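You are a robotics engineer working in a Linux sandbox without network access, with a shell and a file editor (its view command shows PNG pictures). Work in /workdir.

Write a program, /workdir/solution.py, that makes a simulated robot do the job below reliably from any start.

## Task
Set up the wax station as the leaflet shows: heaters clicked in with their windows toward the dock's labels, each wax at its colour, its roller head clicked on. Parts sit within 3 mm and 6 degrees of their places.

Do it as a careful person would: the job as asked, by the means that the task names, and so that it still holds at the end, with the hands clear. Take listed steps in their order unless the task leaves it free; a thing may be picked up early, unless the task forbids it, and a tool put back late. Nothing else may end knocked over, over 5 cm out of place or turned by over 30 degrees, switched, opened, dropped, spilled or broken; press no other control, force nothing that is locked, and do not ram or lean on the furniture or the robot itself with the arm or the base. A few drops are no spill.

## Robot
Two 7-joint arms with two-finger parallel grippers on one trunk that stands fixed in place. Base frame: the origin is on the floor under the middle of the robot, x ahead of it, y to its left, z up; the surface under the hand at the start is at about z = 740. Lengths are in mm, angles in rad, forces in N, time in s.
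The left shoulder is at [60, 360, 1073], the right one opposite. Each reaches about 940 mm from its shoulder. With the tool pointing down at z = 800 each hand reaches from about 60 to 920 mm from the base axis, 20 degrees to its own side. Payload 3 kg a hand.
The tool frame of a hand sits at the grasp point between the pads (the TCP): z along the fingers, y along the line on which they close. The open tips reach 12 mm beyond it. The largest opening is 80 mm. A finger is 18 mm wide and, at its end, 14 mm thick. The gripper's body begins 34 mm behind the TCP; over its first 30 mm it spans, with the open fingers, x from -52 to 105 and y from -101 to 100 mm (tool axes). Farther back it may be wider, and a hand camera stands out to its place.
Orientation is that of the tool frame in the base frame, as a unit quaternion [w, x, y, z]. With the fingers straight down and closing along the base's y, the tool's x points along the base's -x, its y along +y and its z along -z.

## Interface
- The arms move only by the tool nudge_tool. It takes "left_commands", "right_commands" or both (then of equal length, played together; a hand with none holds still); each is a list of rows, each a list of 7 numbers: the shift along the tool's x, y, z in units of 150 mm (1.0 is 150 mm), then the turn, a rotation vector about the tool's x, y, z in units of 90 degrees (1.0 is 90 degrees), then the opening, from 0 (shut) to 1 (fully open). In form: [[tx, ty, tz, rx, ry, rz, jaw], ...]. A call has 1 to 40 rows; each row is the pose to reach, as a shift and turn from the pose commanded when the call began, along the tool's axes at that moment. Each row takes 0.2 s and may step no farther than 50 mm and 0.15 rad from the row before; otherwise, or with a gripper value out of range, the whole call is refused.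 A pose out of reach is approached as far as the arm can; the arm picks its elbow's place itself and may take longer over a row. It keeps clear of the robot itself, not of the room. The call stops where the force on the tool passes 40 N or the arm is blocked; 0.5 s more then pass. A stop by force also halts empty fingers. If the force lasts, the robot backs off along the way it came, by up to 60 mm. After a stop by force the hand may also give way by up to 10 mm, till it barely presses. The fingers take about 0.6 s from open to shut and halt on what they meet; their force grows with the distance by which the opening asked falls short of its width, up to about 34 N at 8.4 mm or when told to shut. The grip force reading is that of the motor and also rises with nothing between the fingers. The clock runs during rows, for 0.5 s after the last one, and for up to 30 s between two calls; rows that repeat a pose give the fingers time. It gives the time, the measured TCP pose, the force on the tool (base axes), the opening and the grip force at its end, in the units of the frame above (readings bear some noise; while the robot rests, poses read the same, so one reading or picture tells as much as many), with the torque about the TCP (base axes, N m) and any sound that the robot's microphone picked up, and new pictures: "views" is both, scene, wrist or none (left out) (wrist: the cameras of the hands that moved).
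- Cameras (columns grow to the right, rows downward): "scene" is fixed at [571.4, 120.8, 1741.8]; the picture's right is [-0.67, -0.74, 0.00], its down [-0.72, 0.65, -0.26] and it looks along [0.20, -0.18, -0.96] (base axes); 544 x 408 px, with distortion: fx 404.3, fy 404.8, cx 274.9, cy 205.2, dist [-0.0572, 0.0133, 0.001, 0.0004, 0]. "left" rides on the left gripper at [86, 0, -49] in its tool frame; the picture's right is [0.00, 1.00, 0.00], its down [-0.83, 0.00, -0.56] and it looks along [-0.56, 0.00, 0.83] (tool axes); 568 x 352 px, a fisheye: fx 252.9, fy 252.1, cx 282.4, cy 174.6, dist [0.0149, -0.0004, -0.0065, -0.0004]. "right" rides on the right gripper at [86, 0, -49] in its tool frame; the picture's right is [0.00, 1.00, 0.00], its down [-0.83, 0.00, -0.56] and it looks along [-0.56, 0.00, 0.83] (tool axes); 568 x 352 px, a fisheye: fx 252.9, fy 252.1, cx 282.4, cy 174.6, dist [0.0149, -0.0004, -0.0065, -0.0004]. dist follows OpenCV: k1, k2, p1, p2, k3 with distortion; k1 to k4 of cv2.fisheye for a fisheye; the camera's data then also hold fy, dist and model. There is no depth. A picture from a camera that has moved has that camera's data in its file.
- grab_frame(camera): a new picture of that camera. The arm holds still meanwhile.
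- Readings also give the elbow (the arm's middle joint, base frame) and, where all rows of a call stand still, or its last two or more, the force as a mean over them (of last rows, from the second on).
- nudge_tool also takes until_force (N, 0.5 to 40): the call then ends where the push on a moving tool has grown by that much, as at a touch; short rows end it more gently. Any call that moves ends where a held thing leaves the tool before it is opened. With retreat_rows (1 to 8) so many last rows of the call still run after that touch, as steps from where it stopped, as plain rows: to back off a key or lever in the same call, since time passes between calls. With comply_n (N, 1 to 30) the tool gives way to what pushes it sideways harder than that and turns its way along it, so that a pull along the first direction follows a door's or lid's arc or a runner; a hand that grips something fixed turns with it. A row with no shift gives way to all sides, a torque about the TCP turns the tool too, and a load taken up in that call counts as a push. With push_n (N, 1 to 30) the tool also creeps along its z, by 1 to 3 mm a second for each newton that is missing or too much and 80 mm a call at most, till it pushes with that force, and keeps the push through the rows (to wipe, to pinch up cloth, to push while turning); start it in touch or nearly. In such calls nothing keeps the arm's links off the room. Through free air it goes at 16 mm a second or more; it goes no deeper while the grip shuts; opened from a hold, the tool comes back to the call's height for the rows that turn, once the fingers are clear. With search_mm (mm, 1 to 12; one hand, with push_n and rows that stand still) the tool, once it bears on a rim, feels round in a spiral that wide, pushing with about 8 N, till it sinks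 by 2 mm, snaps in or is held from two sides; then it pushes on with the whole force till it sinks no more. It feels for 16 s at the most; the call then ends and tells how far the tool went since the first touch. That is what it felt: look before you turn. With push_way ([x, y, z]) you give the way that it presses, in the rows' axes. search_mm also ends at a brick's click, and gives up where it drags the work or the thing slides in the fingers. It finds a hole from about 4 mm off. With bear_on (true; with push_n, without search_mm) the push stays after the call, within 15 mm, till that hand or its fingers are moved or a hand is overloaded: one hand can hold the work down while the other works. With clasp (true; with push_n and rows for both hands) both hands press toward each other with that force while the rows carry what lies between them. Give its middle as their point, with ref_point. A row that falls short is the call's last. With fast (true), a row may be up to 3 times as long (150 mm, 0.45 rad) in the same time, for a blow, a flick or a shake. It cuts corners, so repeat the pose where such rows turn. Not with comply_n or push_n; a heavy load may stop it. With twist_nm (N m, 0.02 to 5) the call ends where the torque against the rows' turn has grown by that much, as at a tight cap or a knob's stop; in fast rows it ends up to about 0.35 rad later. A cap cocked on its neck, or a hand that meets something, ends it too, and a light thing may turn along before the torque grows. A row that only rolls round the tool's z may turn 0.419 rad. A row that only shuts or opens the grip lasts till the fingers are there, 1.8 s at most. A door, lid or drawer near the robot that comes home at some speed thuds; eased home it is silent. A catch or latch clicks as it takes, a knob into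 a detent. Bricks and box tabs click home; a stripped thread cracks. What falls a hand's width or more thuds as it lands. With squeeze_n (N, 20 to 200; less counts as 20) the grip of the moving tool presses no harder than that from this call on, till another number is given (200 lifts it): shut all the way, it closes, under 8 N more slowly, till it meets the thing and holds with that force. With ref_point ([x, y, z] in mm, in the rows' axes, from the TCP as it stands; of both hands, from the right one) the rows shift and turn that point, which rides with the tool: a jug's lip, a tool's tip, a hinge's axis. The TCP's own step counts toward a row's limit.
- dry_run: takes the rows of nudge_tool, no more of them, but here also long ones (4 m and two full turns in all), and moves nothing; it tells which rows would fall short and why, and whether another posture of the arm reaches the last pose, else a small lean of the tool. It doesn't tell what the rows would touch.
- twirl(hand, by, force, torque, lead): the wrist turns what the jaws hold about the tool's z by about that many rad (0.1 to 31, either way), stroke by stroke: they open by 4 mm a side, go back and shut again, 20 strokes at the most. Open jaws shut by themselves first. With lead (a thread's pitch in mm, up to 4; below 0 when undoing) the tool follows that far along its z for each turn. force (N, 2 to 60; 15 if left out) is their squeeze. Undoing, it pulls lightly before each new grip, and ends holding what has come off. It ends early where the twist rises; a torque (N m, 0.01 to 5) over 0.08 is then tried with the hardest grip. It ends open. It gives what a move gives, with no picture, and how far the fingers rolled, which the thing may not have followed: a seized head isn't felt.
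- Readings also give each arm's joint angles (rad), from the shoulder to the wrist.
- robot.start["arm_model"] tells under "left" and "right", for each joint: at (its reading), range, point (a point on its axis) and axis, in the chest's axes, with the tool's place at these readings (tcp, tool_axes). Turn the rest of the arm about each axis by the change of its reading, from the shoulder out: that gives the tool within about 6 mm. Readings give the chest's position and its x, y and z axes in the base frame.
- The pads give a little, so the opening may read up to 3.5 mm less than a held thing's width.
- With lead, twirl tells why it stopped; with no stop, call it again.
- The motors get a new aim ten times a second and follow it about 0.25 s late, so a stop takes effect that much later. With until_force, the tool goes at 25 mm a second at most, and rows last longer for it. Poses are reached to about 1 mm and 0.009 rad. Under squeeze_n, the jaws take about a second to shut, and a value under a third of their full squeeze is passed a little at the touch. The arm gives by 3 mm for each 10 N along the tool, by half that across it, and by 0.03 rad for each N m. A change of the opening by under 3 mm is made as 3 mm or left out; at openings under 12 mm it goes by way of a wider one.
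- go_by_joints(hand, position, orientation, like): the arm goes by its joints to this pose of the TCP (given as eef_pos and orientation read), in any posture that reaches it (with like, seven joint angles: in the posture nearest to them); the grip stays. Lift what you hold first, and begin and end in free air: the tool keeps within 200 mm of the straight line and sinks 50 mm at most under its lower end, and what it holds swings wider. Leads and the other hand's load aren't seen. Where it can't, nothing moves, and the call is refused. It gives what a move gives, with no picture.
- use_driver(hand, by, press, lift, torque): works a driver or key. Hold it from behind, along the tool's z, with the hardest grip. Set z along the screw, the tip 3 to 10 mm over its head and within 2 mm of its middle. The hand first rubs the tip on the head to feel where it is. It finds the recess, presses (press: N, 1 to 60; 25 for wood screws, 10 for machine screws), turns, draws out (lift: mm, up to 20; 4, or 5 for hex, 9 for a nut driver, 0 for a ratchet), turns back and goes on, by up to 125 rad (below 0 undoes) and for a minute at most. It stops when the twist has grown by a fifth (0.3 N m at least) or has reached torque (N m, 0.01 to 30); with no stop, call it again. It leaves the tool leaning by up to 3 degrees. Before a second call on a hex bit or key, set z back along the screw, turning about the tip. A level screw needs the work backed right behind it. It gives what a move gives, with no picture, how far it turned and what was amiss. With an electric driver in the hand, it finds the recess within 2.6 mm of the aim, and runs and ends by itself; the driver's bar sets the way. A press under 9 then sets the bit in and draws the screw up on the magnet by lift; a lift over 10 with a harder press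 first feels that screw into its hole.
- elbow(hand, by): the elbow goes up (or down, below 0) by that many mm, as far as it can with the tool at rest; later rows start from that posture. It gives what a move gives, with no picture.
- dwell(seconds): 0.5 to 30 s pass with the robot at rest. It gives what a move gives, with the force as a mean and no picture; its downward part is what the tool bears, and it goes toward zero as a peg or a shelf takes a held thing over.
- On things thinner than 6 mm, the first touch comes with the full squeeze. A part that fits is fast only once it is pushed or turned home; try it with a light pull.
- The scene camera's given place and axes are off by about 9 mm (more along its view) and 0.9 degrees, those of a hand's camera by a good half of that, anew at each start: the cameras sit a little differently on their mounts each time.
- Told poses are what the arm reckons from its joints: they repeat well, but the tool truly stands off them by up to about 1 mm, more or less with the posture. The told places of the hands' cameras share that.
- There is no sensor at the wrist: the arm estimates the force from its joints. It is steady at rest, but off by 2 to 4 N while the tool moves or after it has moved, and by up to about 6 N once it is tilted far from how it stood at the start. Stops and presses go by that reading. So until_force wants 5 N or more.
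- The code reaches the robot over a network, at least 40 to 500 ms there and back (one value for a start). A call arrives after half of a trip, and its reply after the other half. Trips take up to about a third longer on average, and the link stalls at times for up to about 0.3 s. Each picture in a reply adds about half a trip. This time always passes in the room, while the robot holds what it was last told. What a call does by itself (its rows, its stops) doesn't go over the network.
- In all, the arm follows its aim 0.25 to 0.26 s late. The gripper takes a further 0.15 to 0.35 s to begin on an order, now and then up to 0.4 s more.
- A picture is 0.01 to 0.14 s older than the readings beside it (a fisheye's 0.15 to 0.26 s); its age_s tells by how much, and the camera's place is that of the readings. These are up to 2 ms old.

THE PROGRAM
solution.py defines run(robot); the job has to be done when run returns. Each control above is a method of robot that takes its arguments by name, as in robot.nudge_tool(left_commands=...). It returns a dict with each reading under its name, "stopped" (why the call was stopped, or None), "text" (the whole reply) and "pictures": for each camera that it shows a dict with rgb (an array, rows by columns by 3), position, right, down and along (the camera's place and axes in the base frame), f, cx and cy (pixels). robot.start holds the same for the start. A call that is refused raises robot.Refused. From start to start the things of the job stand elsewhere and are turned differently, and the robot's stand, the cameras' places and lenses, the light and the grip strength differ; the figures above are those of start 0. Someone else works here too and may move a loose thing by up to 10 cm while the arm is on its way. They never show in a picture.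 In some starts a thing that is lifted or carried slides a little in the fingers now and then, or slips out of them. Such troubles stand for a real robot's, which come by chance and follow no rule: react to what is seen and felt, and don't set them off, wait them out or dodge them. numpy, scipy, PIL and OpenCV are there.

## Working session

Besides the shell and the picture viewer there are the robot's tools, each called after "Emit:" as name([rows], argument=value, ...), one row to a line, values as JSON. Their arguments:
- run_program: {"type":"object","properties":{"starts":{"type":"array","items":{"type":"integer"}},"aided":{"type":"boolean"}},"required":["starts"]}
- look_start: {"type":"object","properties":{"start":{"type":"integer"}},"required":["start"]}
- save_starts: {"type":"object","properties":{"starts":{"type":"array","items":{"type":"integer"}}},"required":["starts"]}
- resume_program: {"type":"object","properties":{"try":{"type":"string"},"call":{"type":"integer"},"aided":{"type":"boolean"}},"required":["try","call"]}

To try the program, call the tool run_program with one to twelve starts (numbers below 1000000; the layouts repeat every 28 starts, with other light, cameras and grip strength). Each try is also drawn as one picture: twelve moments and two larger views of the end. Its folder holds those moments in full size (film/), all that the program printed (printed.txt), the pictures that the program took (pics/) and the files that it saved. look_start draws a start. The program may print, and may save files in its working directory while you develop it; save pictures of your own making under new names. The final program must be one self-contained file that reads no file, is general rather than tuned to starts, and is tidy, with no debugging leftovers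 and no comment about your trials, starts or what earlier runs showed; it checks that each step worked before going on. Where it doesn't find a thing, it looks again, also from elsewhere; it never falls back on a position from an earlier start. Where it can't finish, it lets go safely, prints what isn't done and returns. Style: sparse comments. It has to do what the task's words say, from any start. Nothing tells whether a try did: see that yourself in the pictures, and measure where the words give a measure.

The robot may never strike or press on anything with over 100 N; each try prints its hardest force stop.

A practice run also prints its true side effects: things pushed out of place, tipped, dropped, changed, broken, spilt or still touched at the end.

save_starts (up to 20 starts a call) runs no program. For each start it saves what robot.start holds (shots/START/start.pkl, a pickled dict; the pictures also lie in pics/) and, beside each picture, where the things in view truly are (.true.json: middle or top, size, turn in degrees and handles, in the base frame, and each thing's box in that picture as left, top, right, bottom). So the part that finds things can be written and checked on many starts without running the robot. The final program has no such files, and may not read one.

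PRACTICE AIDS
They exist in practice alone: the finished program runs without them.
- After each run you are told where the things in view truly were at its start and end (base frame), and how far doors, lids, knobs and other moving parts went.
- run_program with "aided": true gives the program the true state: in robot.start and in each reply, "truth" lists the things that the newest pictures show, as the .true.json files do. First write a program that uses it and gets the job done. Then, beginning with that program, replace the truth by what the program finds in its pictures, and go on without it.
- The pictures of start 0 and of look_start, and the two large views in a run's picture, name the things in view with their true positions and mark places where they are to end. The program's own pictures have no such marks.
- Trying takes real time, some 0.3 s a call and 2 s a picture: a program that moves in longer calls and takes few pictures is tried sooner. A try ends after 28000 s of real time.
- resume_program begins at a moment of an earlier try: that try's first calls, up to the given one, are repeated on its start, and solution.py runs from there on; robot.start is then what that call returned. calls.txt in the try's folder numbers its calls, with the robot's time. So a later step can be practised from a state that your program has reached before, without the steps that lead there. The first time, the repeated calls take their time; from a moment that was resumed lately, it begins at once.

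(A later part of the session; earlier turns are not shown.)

```bash
cd /workdir; cat dev/src/60_job*
```

```text
# ---------------------------------------------------------------- the job

# Looks for the left hand, in the dock's frame: x, y, z, tilt, spin. The right hand mirrors them.
SURVEY = [(-200, -215, 250, 0, 0), (-40, -130, 205, 0, 0), (-120, -60, 195, 10, -60),
          (-100, -50, 195, 15, -110), (-50, -20, 160, 40, -180), (-60, -190, 270, 34, -180),
          (-250, -190, 270, 34, -180), (-400, -190, 270, 34, -180)]
TALLEST = 116.0
FINGER_DROP = 15.0  # how far a tilted hand's fingertips reach below its grasp point
SLIDE = 15.0  # how far a carried part may have slid down in the fingers

# For each kind: what must be there first, what it sits in and how high; how far above its seat it
# enters, is lowered to in the grip, and is surely in; how far before the seat both show well;
# whether it clicks; the opening for pressing on its top.
Seating = collections.namedtuple(
    "Seating", "after base height entry lowest inside look_from snaps press_opening")
SEATING = {"heater": Seating(None, None, 18.0, 18.0, 8, 14.8, 45, True, 42),
           "wax": Seating("heater", "heater", 8.0, 92.0, 22, 70, 65, False, 13),
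           "head": Seating("wax", "wax", 107.6, 8.4, -8, 4.5, 40, True, 0),
           "cover": Seating("head", "heater", 100.0, 43.6, -8, 10, 45, False, 20),
           "bottle": Seating(None, None, 18.0, 18.0, -8, 10, 65, False, 0)}
NUDGES = [(0, 0), (0, 0), (0, 1.4), (0, -1.4), (1.3, 0), (-1.3, 0), (0, 2.8), (0, -2.8)]
STEPS = [*((HEATER, colour) for colour in ("green", "yellow", "pink")),
         *((shapes[colour], colour) for shapes in (WAX, HEAD) for colour in WAXES),
         *((COVER, colour) for colour in WAXES), (BOTTLE, "blue")]


class Job:
    def __init__(self, robot):
        self.arms = [Arm(robot, "left"), Arm(robot, "right")]
        self.scene = None
        self.stacks = {colour: {} for colour in SLOT_X}
        self.failed, self.dock_lost = [], False

    # -------------------------------------------------- getting about

    def park(self, arm):
        if arm.off(arm.rest)[0] > 30:
            arm.go(at_height(arm.tool, max(arm.tool[2, 3], 990)), arm.rest, within=30)
        if arm.is_wound_up():
            arm.unwind()

    def use(self, arm):
        for other in self.arms:
            if other is not arm or arm.is_wound_up() and not arm.load:
                self.park(other)

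    def clear_heights(self, arm, tools, part, held, margin):
        """For each tool pose, the height from which on the hand and its load are clear of all."""
        heights = self.scene.site[2, 3] + np.arange(0, 400, margin / 2)
        things = Obstacles(boxes_of(self.scene.things(part)) + self.scene.floor())
        tools = np.array([at_height(T, z) for T in tools for z in heights])
        boxes = hand_boxes(width_in(part.shape, inverse(held)))
        gaps = np.minimum(arm_clearance(arm, things, boxes, tools, margin),
                          things.clearance(np.array([(part.shape.low, part.shape.high)]), tools @ held, margin))
        return np.max((heights + margin / 2) * (gaps.reshape(-1, len(heights)) < margin), axis=1)

    def route(self, arm, start, goal):
        """Up from the start and over everything nearby, to above the goal."""
        corners = np.vstack([box_corners(*box) for box in hand_boxes(OPEN)])
        path = [start] + arm.between(start, goal, 30)
        hangs = max(-(corners @ T[2, :3]).min() for T in path)
        track = np.array([T[:2, 3] for T in path])
        tops = [apply(T, shape.corners)[:, 2].max() for shape, T in self.scene.things()
                if np.linalg.norm(track - T[:2, 3], axis=1).min() < 220]
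        level = max(max([self.scene.site[2, 3] + TALLEST, *tops]) + 15 + hangs, goal[2, 3])
        return [at_height(start, max(level, start[2, 3])), at_height(goal, level)]

    def carry_route(self, arm, start, goal, part, held):
        """Like route, with a part in the hand: no higher than the things on the way call for."""
        path = [start] + arm.between(start, goal, 20)
        levels = maximum_filter1d(self.clear_heights(arm, path, part, held, 25), 3)
        levels[[0, -1]] = np.maximum(levels[[0, -1]], (start[2, 3], goal[2, 3]))
        levels = np.minimum(np.maximum.accumulate(levels), np.maximum.accumulate(levels[::-1])[::-1])
        bends = np.r_[1, np.diff(levels, 2), 1]
        return [at_height(T, z) for T, z, bend in zip(path, levels, bends) if abs(bend) > 0.1]

    def travel(self, arm, goal):
        self.use(arm)
        if arm.load:
            arm.go(*self.carry_route(arm, arm.tool, goal, arm.load, arm.held), step=25, within=6)
        else:
            arm.go(*self.route(arm, arm.tool, goal), within=6)

    def look(self, arm):
        view = arm.look()
        view.balance(self.scene.site)
        return view

    def look_from(self, arm, x, y, z, tilt=34, spin=None):
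        dock = self.scene.dock
        axes = attitude(heading(dock[:3, 1]), tilt, 180 if spin is None else spin)
        self.travel(arm, pose(axes, apply(dock, (x, y, z))))
        return self.look(arm)

    # -------------------------------------------------- finding things

    def find_dock(self):
        for x, y in ((660, 60), (660, -60), (600, 260), (600, -260), (760, 0)):
            arm = self.arms[y < 0]
            self.use(arm)
            arm.go(pose(DOWN, (x, y, 1010)), within=10)
            dock = rough_dock([arm.look()])
            if dock is not None:
                return pose(turn(Z, heading(dock[:3, 0])), dock[:3, 3])
        raise Setback("the dock wasn't found")

    def survey(self):
        if restore(self): return  #DBG
        for arm in self.arms[::-1]:
            self.park(arm)
        self.scene = Scene(self.find_dock())
        views = [self.look_from(arm, x * arm.side, y, z, tilt, spin * arm.side)
                 for arm in self.arms for x, y, z, tilt, spin in SURVEY]
        dock, used = calibrate(views, self.scene.dock, 10)
        log('dock',dock[:3,3],heading(dock[:3,0]),len(used),[untwist(a.camera.error) for a in self.arms])  #DBG
        self.scene = Scene(dock)
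        dock, used = calibrate(views, self.feel_height(self.arms[1]), 0.02)
        log('dock',dock[:3,3],heading(dock[:3,0]),len(used),[untwist(a.camera.error) for a in self.arms])  #DBG
        self.scene = Scene(dock)
        for view in views:
            view.balance(self.scene.site)
        self.find_in(views, self.scene.parts)

    def feel_height(self, arm):
        """Touches the dock's top. Gives the dock's pose with the height that was felt."""
        dock = self.scene.dock
        tool = dock @ pose(at=(80, -25, DOCK_TOP + FINGER_DROP)) @ hold(40, 0)
        arm.jaw = 20
        arm.go(at_height(arm.tool, tool[2, 3] + 180), shifted(tool, Z * 180))
        arm.lower(shifted(tool, Z * 10), step=25)
        arm.lower(shifted(tool, -Z * 20), step=2)
        arm.push(5)
        error = arm.tool[2, 3] - tool[2, 3]
        arm.rise(180)
        return shifted(dock, Z * error) if abs(error) < 8 else dock

    def find_in(self, views, parts):
        for part in parts:
            T, sureness = self.scene.search(part.shape, views, self.scene.things())
            log('search',part.name,'%.2f'%sureness,compare(part.shape,T))  #DBG
            if sureness > 0.3:
                part.pose, part.found, part.evidence[:] = T, True, 0
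                part.orient(views, self.scene.things(part))
                log('  oriented',part.evidence,compare(part.shape,part.pose))  #DBG

    def look_around(self, point):
        x, y, _ = apply(inverse(self.scene.dock), point)
        x, y = np.clip(x, -380, 420), np.clip(y - 70, -260, -90)
        arm = self.arms[int(x > 0)]
        return [self.look_from(arm, x + dx, y + dy, z) for dx, dy, z in
                ((-80, 0, 250), (80, 0, 250), (0, 50, 220), (0, -50, 220))]

    def look_everywhere(self):
        return [self.look_from(self.arms[int(x > 0)], x, y, 270) for x, y in
                ((-350, -200), (-200, -110), (-60, -210), (60, -110), (220, -210), (400, -150))]

    def find_dock_again(self):
        views = self.look_around(self.scene.dock[:3, 3])
        dock = rough_dock(views)
        if dock is None:
            raise Setback("the dock wasn't found")
        self.scene.move_dock(dock @ inverse(self.scene.dock))
        group = [(DOCK, self.scene.dock)] + [(p.shape, p.pose) for p in self.scene.known() if p.seated]
        self.scene.move_dock(fit(group, views, self.scene.dock, (8, 8, 0.1, 0.02, 0.02, 2)).motion)
        log('NOTE dock again',self.scene.dock[:3,3],heading(self.scene.dock[:3,0]))  #DBG
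        self.dock_lost = False

    def find_missing(self):
        if self.dock_lost:
            self.find_dock_again()

        def missing():
            return [p for p in self.scene.parts if not p.found and p.shape is not TRAY and p.searches < 3]

        while missing():
            part = missing()[0]
            near = part.pose is not None and part.searches != 1
            views = self.look_around(part.pose[:3, 3]) if near else self.look_everywhere()
            if near:
                self.confirm_around(part.pose[:3, 3], views)
            self.find_in(views, missing())
            part.searches = 0 if part.found else part.searches + 1

    def confirm_around(self, point, views):
        """Looks again at the loose things that a fall there may have knocked."""
        for part in self.scene.known():
            if not part.seated and np.linalg.norm(part.pose[:2, 3] - point[:2]) < 130:
                T, sureness = self.scene.refine(part.shape, part.pose, views, self.scene.things(part))
                log('  confirm',part.name,'%.2f'%sureness,compare(part.shape,T))  #DBG
                part.found = sureness > 0.4
                if part.found:
                    part.pose = T

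    def notice_changes(self, view, part, held=None):
        """Marks the loose things that this view doesn't show where they were. Tells if there are any."""
        changed = False
        for other in self.scene.known(part):
            if not other.seated and other.shape is not TRAY:
                rest = [(DOCK, self.scene.dock), (part.shape, part.pose if held is None else view.tool @ held)]
                rest += [(p.shape, p.pose) for p in self.scene.known(part) if p is not other]
                score, area = agreement(other.shape, other.pose[None], [view], free_masks([view], rest))
                if area[0] > 0.1 and score[0] < 0.3*area[0]: log('      doubt',other.name,'%.2f %.2f'%(score[0]/area[0],area[0]))  #DBG
                if area[0] > 0.1 and score[0] < -0.3 * area[0] and other.pose[2, 2] > -0.9:
                    other.found, changed = False, True
        return changed

    def check_openings(self, heater):
        """Looks at a heater's faces till it is plain which end is open and which side has the window."""
        for k, opening in enumerate(OPENINGS):
            middle, normal = apply(heater.pose, HEATER.middle), heater.pose[:3, :3] @ opening.normal
            for outward, arm in itertools.product((normal, -normal), self.arms):
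                tool = pose(attitude(0, 0, heading(-outward)),
                            middle + outward * (abs(HEATER.size @ opening.normal) / 2 + 22) + Z * 120)
                if (heater.evidence[k] < 0.6 and abs(normal[2]) < 0.7
                        and np.isfinite(awkwardness(arm, tool[None])[0])):
                    self.travel(arm, tool)
                    heater.orient([self.look(arm)], self.scene.things(heater))
                    log('  openings',heater.evidence,compare(HEATER,heater.pose))  #DBG

    # -------------------------------------------------- taking and putting down

    def confirm(self, part, view):
        """Corrects the part's pose by a view from close by, unless something else hides it there."""
        shape, others, before = part.shape, self.scene.things(part), part.pose
        points = apply(before, shape.paint[0][:100])
        shown = np.mean(view.shows(view.project(points)) & ~hidden(view.pose[:3, 3], points, others, ()))
        T, sureness = self.scene.refine(shape, before, [view], others)
        log('  before grip',part.name,'%.2f shown %.2f'%(sureness,shown),'moved',T[:3,3]-part.pose[:3,3],compare(shape,T))  #DBG
        part.found = sureness > 0.3 or shown < 0.5
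        if sureness > 0.3:
            part.pose = T
            part.orient([view], others)
        if self.notice_changes(view, part) or not part.found or degrees_between(before, part.pose) > 90:
            raise Setback("things aren't where they were")

    def pick(self, part, move):
        """Grips the part and lifts it gently."""
        arm, shape = move.arm, part.shape
        width = width_in(shape, move.grasp)
        part.pose, arm.jaw = move.start, opening_for(shape, move.grasp, move.skew)
        above = apply(part.pose, shape.corners)[:, 2].max() + FINGER_DROP + 12
        self.travel(arm, at_height(move.grip(part.pose), above + 35))
        for approach in (arm.sink, arm.go):
            self.confirm(part, self.look(arm))
            tool = move.grip(part.pose)
            approach(at_height(tool, above), within=1.5)
        arm.lower(tool)
        if arm.off(tool)[0] < 4:
            arm.set_jaw(0, squeeze_n=20 if shape is COVER else 200)
        if abs(arm.opening + 1 - width) > 4:
            part.found = False
            raise Setback(f"the {part.name} wasn't gripped")
        arm.load, arm.held = part, inverse(move.grasp)
        arm.go(shifted(arm.tool, Z * 25), step=8)

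    def check_hold(self, view, arm, margin=0.15):
        """Finds how the held part sits in the fingers. A slide has to fit better by the margin."""
        shape = arm.load.shape

        def fitted(slide, swing, slack=(4, 0.4, 4, 0.5, 6, 0.5), reaches=(12, 8, 5, 3, 2, 2)):
            T = shifted(view.tool @ pose(turn(Y, swing)) @ arm.held, -Z * slide)
            found = fit([(shape, T)], [view], view.tool, slack, reaches)
            return (found.support - 0.3) * found.length, found.support, found.motion @ T

        _, support, T = fitted(0, 0, (1.5, 0.4, 1.5, 0.3, 0.05, 0.3), (4, 3, 2, 2))
        note = '%.2f' % support  #DBG
        for swings in ((0,), (-20, -10, 10, 20)):
            _, better, slid = max((fitted(slide, swing) for slide in (0, 5, 10, 15) for swing in swings),
                                  key=lambda found: found[0])
            note += ' %.2f' % better + ' SLID' * int(better > support + margin)  #DBG
            if better > support + margin:
                support, T = better, slid
            if support > 0.45:
                log('  in hand',arm.load.name,note,'change',fmt(inverse(view.tool@arm.held)@T),compare(shape,T))  #DBG
                arm.held = inverse(view.tool) @ T
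                return
        log('  in hand',arm.load.name,note,'UNSEEN')  #DBG

    def put_down(self, arm, place):
        part, hover = arm.load, shifted(place, Z * (SLIDE + 6))
        self.travel(arm, arm.carrying(hover))
        arm.sink(arm.carrying(hover))
        self.check_hold(self.look(arm), arm)
        arm.go(arm.carrying(hover), within=1.5)
        arm.lower(arm.carrying(shifted(place, -Z * 8)), 6)
        if arm.off(arm.carrying(place))[0] > 7:
            raise Setback(f"there is no room to put the {part.name} down")
        arm.let_go(12)
        part.pose = place
        arm.rise(30)

    def shove(self, part):
        """Pushes a part out of a tight place with the fingertips. Tells whether that could be done."""
        for _, arm, start, end in Planner(self.scene, self.arms, part).shoves()[:6]:
            self.use(arm)
            if arm.reaches([*self.route(arm, arm.tool, start), start, end]):
                log('NOTE shove',part.name,arm.name,start[:3,3],end[:3,3],start[:3,2])  #DBG
                arm.jaw = 0
                self.travel(arm, start)
                if arm.lower(start, step=10):
                    arm.move(end, step=5, until_force=8)
                part.pose = shifted(part.pose, (arm.tool - start)[:3, 3] * (1, 1, 0))
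                arm.rise(50)
                return True
        return False

    # -------------------------------------------------- seating

    def seat_of(self, kind, colour):
        base = SEATING[kind].base
        under = self.stacks[colour][base].pose if base else self.scene.dock @ pose(at=(SLOT_X[colour], 5, 0))
        return shifted(under, Z * SEATING[kind].height)

    def check_seat(self, view, arm, colour):
        """Follows the dock, which slides easily, and what stands in it."""
        stack = list(self.stacks[colour].values())
        group = [(p.shape, p.pose) for p in stack] or [(DOCK, self.scene.dock)]
        others = [(p.shape, p.pose) for p in self.scene.known() if p.seated and p not in stack]
        seat = self.seat_of(arm.load.shape.kind, colour)
        motion, support, *_ = fit(group, [view], seat, (3, 3, 0.1, 0.02, 0.02, 1), (8, 5, 3, 2, 2),
                                  others + [(arm.load.shape, view.tool @ arm.held)])
        log('  seat seen %.2f'%support,fmt(inverse(seat)@motion@seat))  #DBG
        if support < 0.3:
            self.dock_lost = True
            raise Setback("the seat isn't where it was")
        self.scene.move_dock(motion)

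    def sight(self, arm, colour, tool, margin):
        """Looks at the held part and its seat together."""
        slid = inverse(tool) @ shifted(tool @ arm.held, -Z * SLIDE)
        clear = max(self.clear_heights(arm, [tool], arm.load, held, 5)[0] for held in (arm.held, slid))
        arm.sink(at_height(tool, max(tool[2, 3], clear)))
        view = self.look(arm)
        self.check_hold(view, arm, margin)
        self.check_seat(view, arm, colour)

    def insert(self, arm, colour, spun):
        """Takes the held part as far into its seat as the grip allows. Gives the way that is left."""
        kind = arm.load.shape.kind
        how = SEATING[kind]

        def over(height, nudge=(0, 0)):
            return arm.carrying(self.seat_of(kind, colour) @ pose(at=(*nudge, height)) @ spun)

        def left():
            return arm.tool[2, 3] - over(0)[2, 3]

        self.travel(arm, over(how.entry + 25, (0, -how.look_from)))
        for attempt, nudge in enumerate(NUDGES):
            if nudge == (0, 0):
                before = over(how.entry + 8, (0, 12 * attempt - how.look_from))
                if attempt:
                    self.travel(arm, before)
                self.sight(arm, colour, before, 0.05 if attempt else 0.15)
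                level = max(left(), how.entry + 8)
                arm.go(at_height(arm.tool, over(level)[2, 3]), over(level), step=20)
            arm.go(over(how.entry + 4, nudge), within=0.8, step=20)
            arm.lower(over(how.lowest, nudge))
            log('  lowered: left %.1f'%left(),truth_of(arm,arm.load.shape,arm.tool@arm.held))  #DBG
            if kind == "head" and -4 < left() < how.entry + 4:  # a head binds almost at once
                arm.push(18, 29, 3)
            elif kind == "wax" and left() < how.entry - 3.2:
                arm.move(shifted(arm.tool, Z * (how.lowest - left())), step=6, comply_n=3, until_force=33)
                arm.push(3)
            elif kind in ("cover", "bottle") and 2 < left() < how.entry - 3.2:
                arm.push(12, 3)
            if kind == "head" and arm.clicked or -6 < left() < how.inside:
                if kind == "heater":  # the fingers have no room to open between two heaters
                    arm.go(shifted(arm.tool, Z * (13.5 - left())))
                log('  released: left %.1f'%left(),arm.clicked,truth_of(arm,arm.load.shape,arm.tool@arm.held))  #DBG
                return left()
            arm.go(at_height(arm.tool, over(how.entry + 8)[2, 3]), step=20)
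        raise Setback(f"the {arm.load.name} didn't go in")

    def press(self, arm, part, forces):
        """Presses on the part's top with the fingertips. Gives how far it stands above its seat."""
        home = pose(arm.tool[:3, :3], apply(part.pose, Z * (part.shape.high[2] + FINGER_DROP)))
        arm.go(at_height(home, max(arm.tool[2, 3], home[2, 3] + 20)))
        arm.set_jaw(SEATING[part.shape.kind].press_opening)
        if not arm.lower(shifted(home, -Z * 10), step=3):
            arm.push(*forces)
        left = arm.tool[2, 3] - home[2, 3]
        log('  pressed: left %.1f'%left,arm.clicked,truth_of(arm,part.shape,part.pose))  #DBG
        arm.rise(30)
        return left

    def shows_in_seat(self, part, view, highest=0.0):
        """Tells whether the view shows the part in its seat, or at most so far above it."""
        shape, others = part.shape, [(p.shape, p.pose) for p in self.scene.known(part)]
        for height in np.arange(0, highest + 4, 8):
            T = shifted(part.pose, Z * height)
            motion, support, *_ = fit([(shape, T)], [view], T, (1.5, 1.5, 4, 1, 1, 1), (5, 3, 2, 2), others)
            points, normals, colours = shape.paint
            tops = (normals[:, 2] > 0.5) & (colours != COLOURS.index("clear"))
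            rows, columns = pixel_indices(view, apply(motion @ T, points[tops]))
            coloured = view.colours[rows, columns, colours[tops]][view.mask[rows, columns] > 0]
            log('  in seat',part.name,height,'%.2f'%support,'%.2f'%np.r_[coloured,0.5].mean(),(motion@T-T)[:3,3])  #DBG
            if (support > 0.55 and np.r_[coloured, 0.5].mean() > 0.3
                    and np.linalg.norm((motion @ T - T)[:2, 3]) < 4):
                return True
        return False

    def seat(self, arm, colour, end):
        part, kind = arm.load, arm.load.shape.kind
        how = SEATING[kind]
        spun = inverse(self.seat_of(kind, colour)) @ end
        arm.clicked = False
        try:
            left = max(self.insert(arm, colour, spun), 0)
            arm.let_go(5)
        except Slip:
            log('SETBACK',_sys.exc_info()[1],'at',part.pose[:3,3])  #DBG
            if np.linalg.norm(part.pose[:2, 3] - self.seat_of(kind, colour)[:2, 3]) > 10:
                raise
            left = how.entry
        part.pose, part.found = self.seat_of(kind, colour) @ spun, False
        for rise in (55 if kind == "wax" else 40, 30):
            arm.rise(rise)
            if self.shows_in_seat(part, self.look(arm), left):
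                break
        else:
            left = self.press(arm, part, [4])
        for presses in range(4):
            if left < -2.5:
                self.stacks[colour].pop(kind, None)
                part.found = part.seated = False
                raise Setback(f"the {part.name} isn't in its seat")
            part.found, part.seated, self.stacks[colour][kind] = True, True, part
            part.home = arm.clicked if how.snaps else left < 2.2
            if part.home or presses == 3:
                break
            left = self.press(arm, part, (18, 29, 3))

    # -------------------------------------------------- the steps

    def reachable(self, part, move):
        arm, held = move.arm, inverse(move.grasp)
        self.use(arm)
        start, end = move.grip(move.start), move.end @ move.grasp
        entry = shifted(end, Z * (SEATING[part.shape.kind].entry + 8 if move.seats else 15))
        return arm.reaches([*self.route(arm, arm.tool, start), start,
                            *self.carry_route(arm, start, entry, part, held), end])

    def options(self, parts, seat):
        """Moves that bring one of the parts closer to the seat, the best first."""
        planners = [(part, Planner(self.scene, self.arms, part)) for part in parts]
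        for tier in (Planner.direct, Planner.by_spot):
            moves = [(move, part) for part, planner in planners for move in tier(planner, seat)[:6]]
            yield from sorted(moves, key=lambda option: option[0].cost)
        for part, planner in planners:
            for other, tool in planner.blockers(seat):
                for move in Planner(self.scene, self.arms, other).aside(tool)[:6]:
                    yield move, other

    def choose(self, shape, colour):
        """The best move that an arm can make and that hasn't failed before, with its part."""
        parts = [p for p in self.scene.known() if p.shape is shape and not p.seated]
        for part in parts if shape is HEATER else []:
            self.check_openings(part)
        for move, part in self.options(parts, self.seat_of(shape.kind, colour)):
            log('plan',part.name,describe(move))  #DBG
            if not any(map(move.resembles, self.failed)) and self.reachable(part, move):
                return move, part
        self.failed.clear()
        for part in parts:
            if self.shove(part):
                break
        raise Setback(f"no way was found to bring a {shape.kind} to its seat")

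    def advance(self, shape, colour):
        """Makes one move toward seating a part."""
        checkpoint(self)  #DBG
        self.find_missing()
        move, part = self.choose(shape, colour)
        try:
            self.pick(part, move)
            if move.seats:
                self.seat(move.arm, colour, move.end)
            else:
                self.put_down(move.arm, move.end)
        except Setback as setback:
            log('SETBACK',setback)  #DBG
            if not isinstance(setback, Slip) and not self.dock_lost:
                self.failed.append(move)
            self.free_hand(move.arm, move.grip(move.start) @ inverse(move.grasp))

    def free_hand(self, arm, origin):
        """Puts a held part back where it came from, or else down where the hand is."""
        if arm.load:
            with contextlib.suppress(Setback):
                return self.put_down(arm, origin)
            log('SETBACK in putting back')  #DBG
        self.lay_down(arm)

    def lay_down(self, arm):
        if arm.load:
            arm.lower(at_height(arm.tool, self.scene.site[2, 3]), 6)
            arm.load.pose, arm.load.found = arm.tool @ arm.held, False
        arm.let_go(12 if arm.jaw == 0 else 0)
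        arm.rise(40)

    def install(self, shape, colour):
        after, stack, stuck = SEATING[shape.kind].after, self.stacks[colour], 0
        for _ in range(14):
            if shape.kind in stack or after and after not in stack or stuck == 4:
                break
            try:
                self.advance(shape, colour)
            except Setback:
                log('SETBACK outside a move',_sys.exc_info()[1])  #DBG
                stuck += 1
                for part in self.scene.parts:
                    if part.shape is shape and not part.seated:
                        part.found, part.searches = False, 0

    def is_in_seat(self, part, colour):
        """Looks for a part in its seat, and feels for it where the pictures leave a doubt."""
        arm = self.arms[int(SLOT_X[colour] > 0)]
        if any(self.shows_in_seat(part, self.look_from(arm, SLOT_X[colour] + dx, -60, 240))
               for dx in (0, 30, -30)):
            return True
        self.travel(arm, pose(self.scene.dock[:3, :3], part.pose[:3, 3]) @ hold(40, part.shape.high[2] + 40))
        return self.press(arm, part, [4]) > -2.5

    def inspect(self):
        """Goes over the station and strikes off what has come away."""
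        for colour, stack in self.stacks.items():
            while stack and not self.is_in_seat(list(stack.values())[-1], colour):
                _, part = stack.popitem()
                part.found = part.seated = False
                log('NOTE missing at inspection',part.name)  #DBG

    def work(self):
        self.survey()
        for _ in range(3):
            for shape, colour in STEPS:
                log('=====',shape.kind,colour)  #DBG
                if shape.kind == STOP_AT: checkpoint(self); return  #DBG
                self.install(shape, colour)
            self.inspect()
            if all(shape.kind in self.stacks[colour] for shape, colour in STEPS):
                break

    def withdraw(self):
        for arm in self.arms:
            try:
                if arm.load:
                    self.lay_down(arm)
                self.park(arm)
            except Setback as setback:
                print(f"Trouble in withdrawing: {setback}.")

    def report(self):
        for shape, colour in STEPS:
            part = self.stacks[colour].get(shape.kind)
            if part is None or not part.home:
                state = "isn't pressed home" if part else "isn't in place"
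                print(f"Not done: the {shape.kind} at the {colour} label {state}.")


def run(robot):
    robot = spy(robot)  #DBG
    job = Job(robot)
    try:
        job.work()
    except Exception as trouble:
        log('NOTE CRASH',__import__('traceback').format_exc()[-600:])  #DBG
        print(f"Stopped: {trouble}.")
    job.withdraw()
    job.report()
```

```bash
cd /workdir; cat dev/src/40_arm.py dev/src/50_plan.py
```

```text
# ---------------------------------------------------------------- arms

DOWN = np.diag([-1.0, 1.0, -1.0])
OPEN = 80.0
EASY_JOINTS = [-0.1, 0.1, 0.0, 2.0, 0.0, 1.0, -2.1]


class Setback(Exception):
    """A step didn't go as it should."""


class Slip(Setback):
    """The held part has left the fingers."""


def attitude(azimuth, tilt, spin):
    """Tool axes with the fingers tilted from straight down toward the azimuth."""
    return turn(Z, azimuth) @ turn(Y, -tilt) @ turn(Z, spin - azimuth) @ DOWN


def spin_of(T):
    return heading((T[..., 1, 1] - T[..., 0, 0], -T[..., 0, 1] - T[..., 1, 0]))


def at_height(T, z):
    return shifted(T, Z * (z - T[2, 3]))


class Arm:
    def __init__(self, robot, name):
        self.robot, self.name, self.camera = robot, name, Camera()
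        self.side = 1 if name == "left" else -1
        self.shoulder = np.array([60.0, 360.0 * self.side, 1073.0])
        self.rest = pose(attitude(0, 0, -120 * self.side), (620, 460 * self.side, 1050))
        self.load, self.held = None, None  # the part in the fingers, and its pose in the tool frame
        self.clicked = False
        self.take(robot.start)
        self.jaw = min(self.opening, OPEN)

    def take(self, reply):
        w, x, y, z = reply[self.name + "_orientation"]
        self.tool = pose(Rotation.from_quat([x, y, z, w]).as_matrix(), reply[self.name + "_eef_pos"])
        self.opening = reply[self.name + "_opening"]
        self.joints = reply[self.name + "_joint angles"]
        heard = str(reply.get("heard"))
        self.clicked = (self.clicked or "snap" in heard) and "pop" not in heard
        self.force = np.linalg.norm(reply[self.name + "_contact_force"])
        self.stopped = reply.get("stopped")

    def coordinates(self, T):
        """Position, swing of the fingers from straight down, and spin within the wrist's range."""
        swing = unit(np.cross(-Z, T[:3, 2])) * np.arccos(np.clip(-T[2, 2], -1, 1))
        middle = heading(T[:3, 3] - 207 * T[:3, 2] - self.shoulder) - 45 * self.side
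        return np.r_[T[:3, 3], swing, np.radians(middle + wrapped(spin_of(T) - middle))]

    def between(self, start, end, step, angle=0.13):
        a, b = self.coordinates(start), self.coordinates(end)
        d = b - a
        count = int(max(np.linalg.norm(d[:3]) / step, np.linalg.norm(d[3:]) / angle)) + 1
        c = a + d * np.linspace(0, 1, count + 1)[1:, None]
        axes = Rotation.from_rotvec(c[:, 3:6]) * Rotation.from_rotvec(c[:, 6:] * Z)
        return [pose(R @ DOWN, at) for R, at in zip(axes.as_matrix(), c[:, :3])]

    def path(self, stops, step, angle=0.13):
        return [T for a, b in zip([self.tool, *stops], stops) for T in self.between(a, b, step, angle)]

    def rows(self, path):
        rows, last = [], np.zeros(3)
        for T in path:
            shift, swing = np.split(untwist(inverse(self.tool) @ T), 2)
            last = min(swing, swing - 2 * np.pi * unit(swing), key=lambda v: np.linalg.norm(v - last))
            rows.append([*(shift / 150).tolist(), *(last / (np.pi / 2)).tolist(), float(self.jaw / OPEN)])
        return rows

    def reaches(self, stops):
        for step in range(100, 1000, 100):
            path = self.path(stops, step, step / 200)
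            if len(path) <= 40:
                break
        try:
            reply = self.robot.dry_run(**{self.name + "_commands": self.rows(path)})
        except self.robot.Refused:
            return False
        return "every row is in reach" in reply

    def send(self, path, **options):
        rows = {self.name + "_commands": self.rows(path)}
        opening = self.opening
        try:
            reply = self.robot.nudge_tool(**rows, views="none", **options)
        except self.robot.Refused as refusal:
            raise Setback(f"a move was refused: {refusal}") from None
        self.take(reply)
        log('   ',self.name[0],len(path),options,'jaw %.0f'%self.jaw,'->',self.tool[:3,3],'off',self.tool[:3,3]-path[-1][:3,3],'%.1f'%self.off(path[-1])[1],'F',np.array(reply[self.name+'_contact_force']),'op',self.opening,'q',np.array(self.joints),reply['clock'],self.stopped or '',reply.get('heard') or '',level=1)  #DBG
        if self.load and ("left the tool" in str(self.stopped) or self.opening < opening - 6):
            part, self.load = self.load, None
            part.pose, part.found = self.tool @ self.held, False
            raise Slip(f"the {part.name} slipped out")

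    def move(self, *stops, step=40, **options):
        """Goes through the stops. Tells whether nothing ended the move early."""
        stops = list(stops)
        while stops:
            path = []
            while stops:
                leg = self.between(path[-1] if path else self.tool, stops[0], step)
                for T in leg:
                    if len(path) == 40 or degrees_between(self.tool, T) > 150:
                        break
                    path.append(T)
                else:
                    stops.pop(0)
                    continue
                break
            self.send(path, **options)
            if self.stopped:
                return False
        return True

    def off(self, T):
        return np.linalg.norm(T[:3, 3] - self.tool[:3, 3]), degrees_between(T, self.tool)

    def go(self, *stops, within=3.0, step=40):
        """Moves through free air and makes sure of arriving."""
        goal = stops[-1]
        for _ in range(4):
            if not self.move(*stops, step=step):
                raise Setback(f"the {self.name} arm was stopped: {self.stopped}")
            far, turned = self.off(goal)
            if far < within and turned < max(within / 2, 0.45):
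                return
            if self.force > 15:
                raise Setback(f"the {self.name} hand met something")
            stops = [goal]
        if far > 6 or turned > 4:
            raise Setback(f"the {self.name} arm fell short by {far:.0f} mm")

    def is_wound_up(self):
        """Passing over the shoulder can leave its joints half a turn off, close to their ends."""
        return max(abs(self.joints[0]), abs(self.joints[2])) > 1.6

    def unwind(self):
        x, y, z, w = Rotation.from_matrix(self.rest[:3, :3]).as_quat().tolist()
        with contextlib.suppress(self.robot.Refused):
            self.take(self.robot.go_by_joints(hand=self.name, position=self.rest[:3, 3].tolist(),
                                              orientation=[w, x, y, z], like=EASY_JOINTS))
        log('  unwound',self.name,np.array(self.joints),self.stopped or '')  #DBG

    def set_jaw(self, opening, **options):
        self.jaw = min(opening, OPEN)
        self.send([self.tool] * 3, **options)

    def lower(self, T, force=8, step=5):
        """Goes down to a pose gently. Tells whether it got there without touching anything."""
        return self.move(T, step=step, until_force=force)

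    def sink(self, T, within=3.0):
        """Goes down into room that should be free, ready to stop at a touch."""
        if not self.lower(T, 12, step=25):
            raise Setback(f"the {self.name} hand met something on its way down")
        if self.off(T)[0] > within:
            self.go(T, within=within)

    def push(self, *forces):
        """Pushes straight down with one force after the other."""
        for force in forces:
            self.send([self.tool] * 8, push_n=force, push_way=(-self.tool[2, :3]).tolist(), comply_n=3)

    def carrying(self, T):
        """The tool pose that puts the held part at a pose."""
        return T @ inverse(self.held)

    def let_go(self, by):
        self.load = None
        self.set_jaw(self.opening + by)

    def rise(self, by):
        self.go(shifted(self.tool, Z * by), step=20)

    def look(self):
        picture = self.robot.grab_frame(camera=self.name)["pictures"][self.name]
        return View(picture, self.camera, self.opening)


# ---------------------------------------------------------------- room for the hand

# The hand behind its fingers, in the tool frame: palm, body, plug, camera, bracket and flange.
HAND = [((-22, -102, -45), (22, 102, -34)), ((-32, -102, -100), (32, 102, -45)),
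        ((-52, -15, -84), (-31, 15, -45)), ((72, -13, -85), (105, 13, -48)),
        ((28, -13, -95), (78, 13, -70)), ((-55, -55, -265), (55, 55, -100))]
UPPER_ARM, FOREARM = 326.6, 392.8
WRIST = np.array([((-80.0, -80.0, -62.0), (80.0, 80.0, 62.0))])
FINGER = [((-9, 0, -5), (9, 14, 12)), ((-9, 0, -13), (9, 18, -5)), ((-10, 3, -34), (10, 27, -13))]


def hand_boxes(opening):
    fingers = np.array(FINGER, float) + Y * opening / 2
    return np.concatenate([HAND, fingers, np.sort(fingers * (1, -1, 1), axis=1)])


class Obstacles:
    """Boxes, each (low corner, high corner, pose)."""

    def __init__(self, boxes):
        self.middles = np.array([apply(T, np.add(low, high) / 2) for low, high, T in boxes])
        self.halves = np.array([np.subtract(high, low) / 2 for low, high, T in boxes])
        self.axes = np.array([T[:3, :3] for _, _, T in boxes])

    def clearance(self, boxes, poses, enough=15.0):
        """For each pose, the least gap between the boxes (in its frame) and these obstacles."""
        halves, turns = (boxes[:, 1] - boxes[:, 0]) / 2, poses[:, :3, :3]
        middles = boxes.mean(1) @ turns.transpose(0, 2, 1) + poses[:, None, :3, 3]
        spread = halves @ np.abs(turns).transpose(0, 2, 1)
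        least = np.full(len(poses), enough)
        for middle, half, axes in zip(self.middles, self.halves, self.axes):
            near = np.abs(middles - middle) < spread + np.abs(axes) @ half + enough
            n, k = np.nonzero(near.all(2))
            if not len(n):
                continue
            own = turns[n].transpose(0, 2, 1)
            crossed = np.cross(own[:, :, None], axes.T).reshape(-1, 9, 3)
            crossed[np.linalg.norm(crossed, axis=2) < 1e-3] = Z
            ways = np.concatenate([own, np.broadcast_to(axes.T, own.shape), unit(crossed)], 1)
            gaps = (np.abs(ways @ (middles[n, k] - middle)[..., None])
                    - np.abs(ways @ turns[n]) @ halves[k, :, None] - np.abs(ways @ axes) @ half[:, None])
            np.minimum.at(least, n, gaps[..., 0].max(1))
        return least


def boxes_of(things):
    return [(shape.low, shape.high, T) for shape, T in things]


def wrists(arm, tools):
    """Where the wrist joint is for each tool pose, taken to lie on the shoulder's side."""
    fingers = tools[:, :3, 2]
    flange = tools[:, :3, 3] - 207 * fingers
    back = arm.shoulder - flange
    return flange + 88 * unit(back - fingers * np.sum(back * fingers, 1)[:, None])


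def arm_clearance(arm, obstacles, boxes, tools, enough=15.0):
    """For each tool pose, how far the boxes and the wrist joint stay from the obstacles."""
    joints = np.tile(np.eye(4), (len(tools), 1, 1))
    joints[:, :3, 3] = wrists(arm, tools)
    return np.minimum(obstacles.clearance(boxes, tools, enough), obstacles.clearance(WRIST, joints, enough))


def awkwardness(arm, tools):
    """A cost for each tool pose, infinite where it is out of the arm's reach."""
    fingers = tools[:, :3, 2]
    tilt = np.degrees(np.arccos(np.clip(-fingers[:, 2], -1, 1)))
    wrist = wrists(arm, tools) - arm.shoulder
    roll = np.abs(wrapped(spin_of(tools) - heading(wrist.T) + 45 * arm.side))
    inward = -np.sum(fingers[:, :2] * unit(wrist[:, :2]), 1)
    length = np.linalg.norm(wrist, axis=1)
    # The forearm dips from a raised elbow, and the wrist bends up from it only a little.
    dip = (np.arccos(np.minimum((FOREARM ** 2 + length ** 2 - UPPER_ARM ** 2) / (2 * FOREARM * length), 1))
           - np.arcsin(wrist[:, 2] / length) + np.radians(12))
    bend = np.degrees(np.arcsin(np.cos(dip) * fingers[:, 2] - np.sin(dip) * inward))
    cost = (np.maximum(length - 680, 0) / 10 + np.maximum(tilt - 45, 0) / 6 + np.maximum(bend - 10, 0) / 6
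            + np.maximum(roll - 125, 0) / 10 + 3 * np.maximum(inward, 0))
    return np.where((length < 713) & (length > 300) & (tilt < 71) & (bend < 24) & (roll < 160), cost, np.inf)


# ---------------------------------------------------------------- choosing grasps

def hold(tilt, height):
    """A tool pose in a part's frame, closing along its width with the camera at its back."""
    return pose(turn(X, tilt) @ np.c_[Y, X, -Z], Z * height)


def width_in(shape, grasp):
    """How wide the shape is between the pads."""
    lowest = min(grasp[2, 3] - 13, shape.high[2] - 1)
    return np.ptp(np.vstack([solid.corners for solid in shape.solids
                             if solid.corners[:, 2].max() > lowest]) @ grasp[:3, 1])


def look_alikes(shape, count=24):
    count = {"heater": 1, "bottle": count}.get(shape.kind, 2)
    return np.array([pose(turn(Z, 360 * k / count)) for k in range(count)])


def opening_for(shape, grasp, skew=0):
    skew = np.radians(abs(skew))
    return width_in(shape, grasp) / np.cos(skew) + 18 * np.tan(skew) + 12


def skewed(tool, degrees):
    return pose(turn(Z, degrees) @ tool[:3, :3], tool[:3, 3])


def clears(shape, grasp):
    own = Obstacles([(s.corners.min(0), s.corners.max(0), np.eye(4)) for s in shape.solids])
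    return own.clearance(np.array(HAND, float), grasp[None])[0] > 2


# The heights at which each kind is held for seating, and for shifting it about; the best first.
SEATING_HEIGHTS = {"heater": [86.0, 103.0], "wax": [90.0], "head": [17.5], "cover": [47.0],
                   "bottle": [80.0, 110.0]}
SHIFTING_HEIGHTS = {"heater": [72, 88, 50], "wax": [80, 96, 55], "head": [11], "cover": [32, 15],
                    "bottle": [70, 45, 102]}


def shifting_grasps(shape):
    """Grasps from all round a shape, each with a cost."""
    quarters = {"heater": 4, "bottle": 1}.get(shape.kind, 2)
    axes = [(k / 2, pose(turn(Z, 90 * quarter), Z * height)) for quarter in range(quarters)
            for k, height in enumerate(SHIFTING_HEIGHTS[shape.kind])]
    axes += [(6, pose(turn(Y, angle), shape.middle)) for angle in (-90, 90)]
    grasps = [(cost, axis @ hold(tilt, 0) @ pose(at=-9 * Z))
              for cost, axis in axes for tilt in range(-175, 180, 10)]
    # Shallow grasps, by the edge, are for tight corners.
    grasps += [(cost + 6, grasp @ pose(at=-12 * Z)) for cost, grasp in grasps
               if shape.outside(grasp[:3, 3] - 12 * grasp[:3, 2]) < -2]
    return [(cost, grasp) for cost, grasp in grasps
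            if opening_for(shape, grasp) <= OPEN and clears(shape, grasp)]


class Move(collections.namedtuple("Move", "cost arm start grasp end seats skew", defaults=[0])):
    """One arm takes a part from start to end, which is its seat or a free spot."""

    def grip(self, T):
        """The tool pose for taking the part at a pose."""
        return skewed(T @ self.grasp, self.skew)

    def resembles(self, other):
        return self.arm is other.arm and self.seats == other.seats and all(
            np.linalg.norm(A[:3, 3] - B[:3, 3]) < 15 and degrees_between(A, B) < 7
            for A, B in ((self.grip(self.start), other.grip(other.start)),
                         (self.end @ self.grasp, other.end @ other.grasp)))


class Planner:
    """Finds ways to bring one part to its seat, if need be by way of free spots on the table."""

    def __init__(self, scene, arms, part):
        self.scene, self.arms, self.part, self.shape = scene, arms, part, part.shape
        self.loose = [p for p in scene.known(part) if not p.seated and p.shape is not TRAY]
        self.things = self.obstacles(scene.known(part))
        self.fixed = self.obstacles([p for p in scene.known(part) if p not in self.loose])
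        self.floor = Obstacles(scene.floor())
        self.starts = part.pose @ look_alikes(self.shape)

    def obstacles(self, parts):
        things = [(DOCK, self.scene.dock)] + [(p.shape, p.pose) for p in parts]
        return Obstacles(boxes_of(things) + self.scene.backdrop())

    def costs(self, arm, poses, grasp, things=None, gape=12):
        """The cost of having the hand on the part at each of its poses."""
        tools = (poses @ grasp).reshape(-1, 4, 4)
        costs = np.full(len(tools), np.inf)
        slant = np.abs(tools[:, 2, 1])
        open_ = np.flatnonzero((slant < 0.62) & (tools[:, 2, 2] < -0.3))
        costs[open_] = awkwardness(arm, tools[open_]) + (tools[open_, 2, 0] < -0.1) + 12 * slant[open_]
        boxes = hand_boxes(width_in(self.shape, grasp) + gape)
        for obstacles, least, weight in ((self.floor, 1.4, 0.0), (things or self.things, 2.5, 0.3)):
            open_ = np.flatnonzero(np.isfinite(costs))
            gaps = arm_clearance(arm, obstacles, boxes, tools[open_])
            costs[open_] += np.where(gaps > least, weight * (15 - gaps), np.inf)
        return costs.reshape(poses.shape[:-2])

    def turning(self, start, ends):
        """A cost for turning the bottle, whose label should stay to the front."""
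        turned = np.degrees(np.arctan2(ends[..., 1, 0], ends[..., 0, 0])) - heading(start[:3, 0])
        return np.abs(wrapped(turned, 180)) / 2 * (self.shape is BOTTLE and is_upright(start))

    def seatings(self, seat):
        """The grasps with which an arm can seat the part."""
        ends, heights = seat @ look_alikes(self.shape), SEATING_HEIGHTS[self.shape.kind]
        raised = np.array([shifted(end, Z * 110) for end in ends])
        for rank, height in enumerate(heights):
            # The highest grip is made to fit between the neighbours.
            snug = rank == len(heights) - 1 and self.shape is not BOTTLE
            things = self.obstacles(self.loose if snug else self.scene.known(self.part))
            for arm, tilt in itertools.product(self.arms, range(30, 60, 5)):
                grasp = hold(tilt, height)
                costs = self.costs(arm, ends, grasp, things, 6) + awkwardness(arm, raised @ grasp)
                if np.isfinite(costs.min()) and clears(self.shape, grasp):
                    yield costs.min() + abs(tilt - 40) / 10 + 2 * rank, arm, grasp, ends[costs.argmin()]

    def direct(self, seat):
        moves = [Move(cost + more + self.turning(start, end), arm, start, grasp, end, True)
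                 for cost, arm, grasp, end in self.seatings(seat)
                 for more, start in zip(self.costs(arm, self.starts, grasp), self.starts)]
        return sorted((m for m in moves if np.isfinite(m.cost)), key=lambda m: m.cost)

    def places(self):
        """Poses in which the part could be put down, a row of look-alikes for each, and their costs."""
        spots = self.scene.spots(15)
        local = apply(inverse(self.scene.site), spots)[:, :2]
        spots = spots[np.all((local > WORKTOP[0] + 50) & (local < (470, -60)), 1)]
        room = np.min([np.linalg.norm(np.maximum(np.abs(apply(inverse(T), spots) - shape.middle)
                                                 - shape.size / 2, 0)[:, :2], axis=1) - shape.size[2] / 3
                       for shape, T in self.scene.things(self.part)], axis=0)
        chosen = []
        for spot in spots[np.argsort(-room)]:
            if all(np.linalg.norm(spot - other) > 55 for other in chosen):
                chosen.append(spot)
        lying = [] if is_upright(self.part.pose) else [p for p in TOPPLED[self.shape.kind] if p is not ON_TOP]
        poses = np.array([resting(self.shape, self.scene.site[:3, :3] @ turn(Z, yaw) @ posture, spot)
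                          for postures, count, step in ((UPRIGHT, 36, 20), (lying, 18, 30))
                          for spot in chosen[:count] for posture in postures
                          for yaw in range(0, 360 // len(look_alikes(self.shape, 2)) if step == 20 else 360, step)])
        box = np.array([(self.shape.low, self.shape.high)])
        gaps = self.things.clearance(box, poses, 30.0)
        under = self.scene.ground(box_corners(*box[0] + ((-10,), (10,))) @ poses[:, :3, :3].transpose(0, 2, 1)
                                  + poses[:, None, :3, 3])
        good = (gaps > 12) & (np.ptp(under, axis=1) == 0)
        faint = (under[:, 0] < self.scene.site[2, 3]) * (self.shape is COVER)  # off the dark board
        return poses[good, None] @ look_alikes(self.shape, 4), ((30 - gaps) / 10 + 20 * faint)[good]

    def holds(self):
        """Each arm with each grasp, and the cost of having that at each of the places."""
        return [(cost, arm, grasp, self.costs(arm, self.places[0], grasp) + self.places[1][:, None] / 2)
                for cost, grasp in shifting_grasps(self.shape) for arm in self.arms]

    def remaining(self, seat):
        """For each place, the cost of getting from there to the seat."""
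        places = self.places[0]
        left = np.full(len(places), np.inf)
        for cost, arm, grasp, _ in self.seatings(seat):
            left = np.minimum(left, cost + self.costs(arm, places, grasp).min(1))
        extra = np.array([[cost + 8] for cost, *_ in self.holds])
        table = np.array([costs.min(1) for *_, costs in self.holds])
        for _ in range(3):
            left = np.minimum(left, np.min(table + extra + np.min(table + left, 1, keepdims=True), 0))
        return left

    def picks(self, arm, grasp, things):
        """The ways to get the part into a grasp. A fallen one may be gripped askew, which turns it."""
        for skew in (0,) if is_upright(self.part.pose) else (0, -15, 15):
            gape = opening_for(self.shape, grasp, skew) - width_in(self.shape, grasp)
            starts = np.array([skewed(start @ grasp, skew) @ inverse(grasp) for start in self.starts])
            costs = self.costs(arm, starts, grasp, things, gape)
            start = self.starts[costs.argmin()]
            if (np.isfinite(costs.min()) and opening_for(self.shape, grasp, skew) <= OPEN
                    and clears(self.shape, inverse(start) @ skewed(start @ grasp, skew))):
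                yield costs.min() + abs(skew) / 1.5, start, skew

    def toward(self, left, things=None):
        """For each way to take the part, the move to the place that leaves the least to do."""
        places, moves = self.places[0], []
        left = left + np.linalg.norm(places[:, 0, :3, 3] - self.part.pose[:3, 3], axis=1) / 200
        for cost, arm, grasp, costs in self.holds:
            for more, start, skew in self.picks(arm, grasp, things):
                total = cost + more + costs + left[:, None] + self.turning(start, places)
                end = places.reshape(-1, 4, 4)[total.argmin()]
                moves.append(Move(total.min(), arm, start, grasp, end, False, skew))
        return sorted((m for m in moves if np.isfinite(m.cost)), key=lambda m: m.cost)

    def by_spot(self, seat):
        return self.toward(self.remaining(seat))

    def aside(self, tool):
        """Moves that only take the part well out of the way of a hand."""
        places = self.places[0][:, 0]
        hand = Obstacles([(low, high, tool) for low, high in hand_boxes(OPEN)])
        gaps = hand.clearance(np.array([(self.shape.low, self.shape.high)]), places, 60.0)
        return self.toward(np.where(gaps > 55, 10 * (1 - places[:, 2, 2]), np.inf))

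    def blockers(self, seat):
        """The loose things that keep the hand from the part, each with that hand's pose."""
        alone = [(p, Obstacles(boxes_of([(p.shape, p.pose)]))) for p in self.loose]
        ways = []
        for move in self.toward(self.remaining(seat), self.fixed)[:60]:
            tool = move.grip(move.start)
            boxes = hand_boxes(opening_for(self.shape, move.grasp, move.skew))
            ways.append([(p, tool) for p, thing in alone
                         if arm_clearance(move.arm, thing, boxes, tool[None])[0] <= 2.5])
        found = {}
        for part, tool in itertools.chain(*sorted(ways, key=len)):
            found.setdefault(part, tool)
        return list(found.items())[:3]

    def shoves(self, length=45.0):
        """Strokes of the shut fingers that push the part toward more room: cost, arm, start, end."""
        T, box, fingers = self.part.pose, np.array([(self.shape.low, self.shape.high)]), hand_boxes(0)
        corners, middle = apply(T, self.shape.corners), apply(T, self.shape.middle)
        itself, strokes = Obstacles(boxes_of([(self.shape, T)])), []
        hands = np.array([pose(attitude(azimuth, tilt, spin)) for tilt in (5, 25, 45)
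                          for azimuth in range(0, 360, 45) for spin in range(0, 360, 45)])
        for way in (turn(Z, degrees) @ X for degrees in range(0, 360, 30)):
            track = np.array([shifted(T, way * length * share) for share in (0, 0.2, 0.5, 1)])
            gaps = self.fixed.clearance(box, track, 40.0)
            goal = apply(inverse(self.scene.site), middle + way * length)[:2]
            if gaps[1:].min() < min(gaps[0] - 1, 5) or np.any(np.abs(goal - (45, -50)) > (430, 150)):
                continue
            merit = gaps[-1] / 3 + self.things.clearance(box, track[-1:], 30.0)[0] / 6 - goal[1] / 30
            behind = middle - way * (np.max((middle - corners) @ way) + 22)
            for arm, z in itertools.product(self.arms, (corners[:, 2].min() + 22, corners[:, 2].max() + 2)):
                starts, ends = (pose(at=(*(behind + way * gone)[:2], z)) @ hands for gone in (0, length + 10))
                room = np.min([arm_clearance(arm, things, fingers, tools) for things, tools in (
                    (itself, starts), (self.floor, starts), (self.things, starts), (self.fixed, ends),
                    (self.fixed, (starts + ends) / 2), (self.floor, ends))], 0)
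                costs = awkwardness(arm, starts) + awkwardness(arm, ends) + np.where(room > 3, -room / 3, np.inf)
                strokes.append((costs.min() - merit, arm, starts[costs.argmin()], ends[costs.argmin()]))
        return sorted((stroke for stroke in strokes if np.isfinite(stroke[0])), key=lambda stroke: stroke[0])
```

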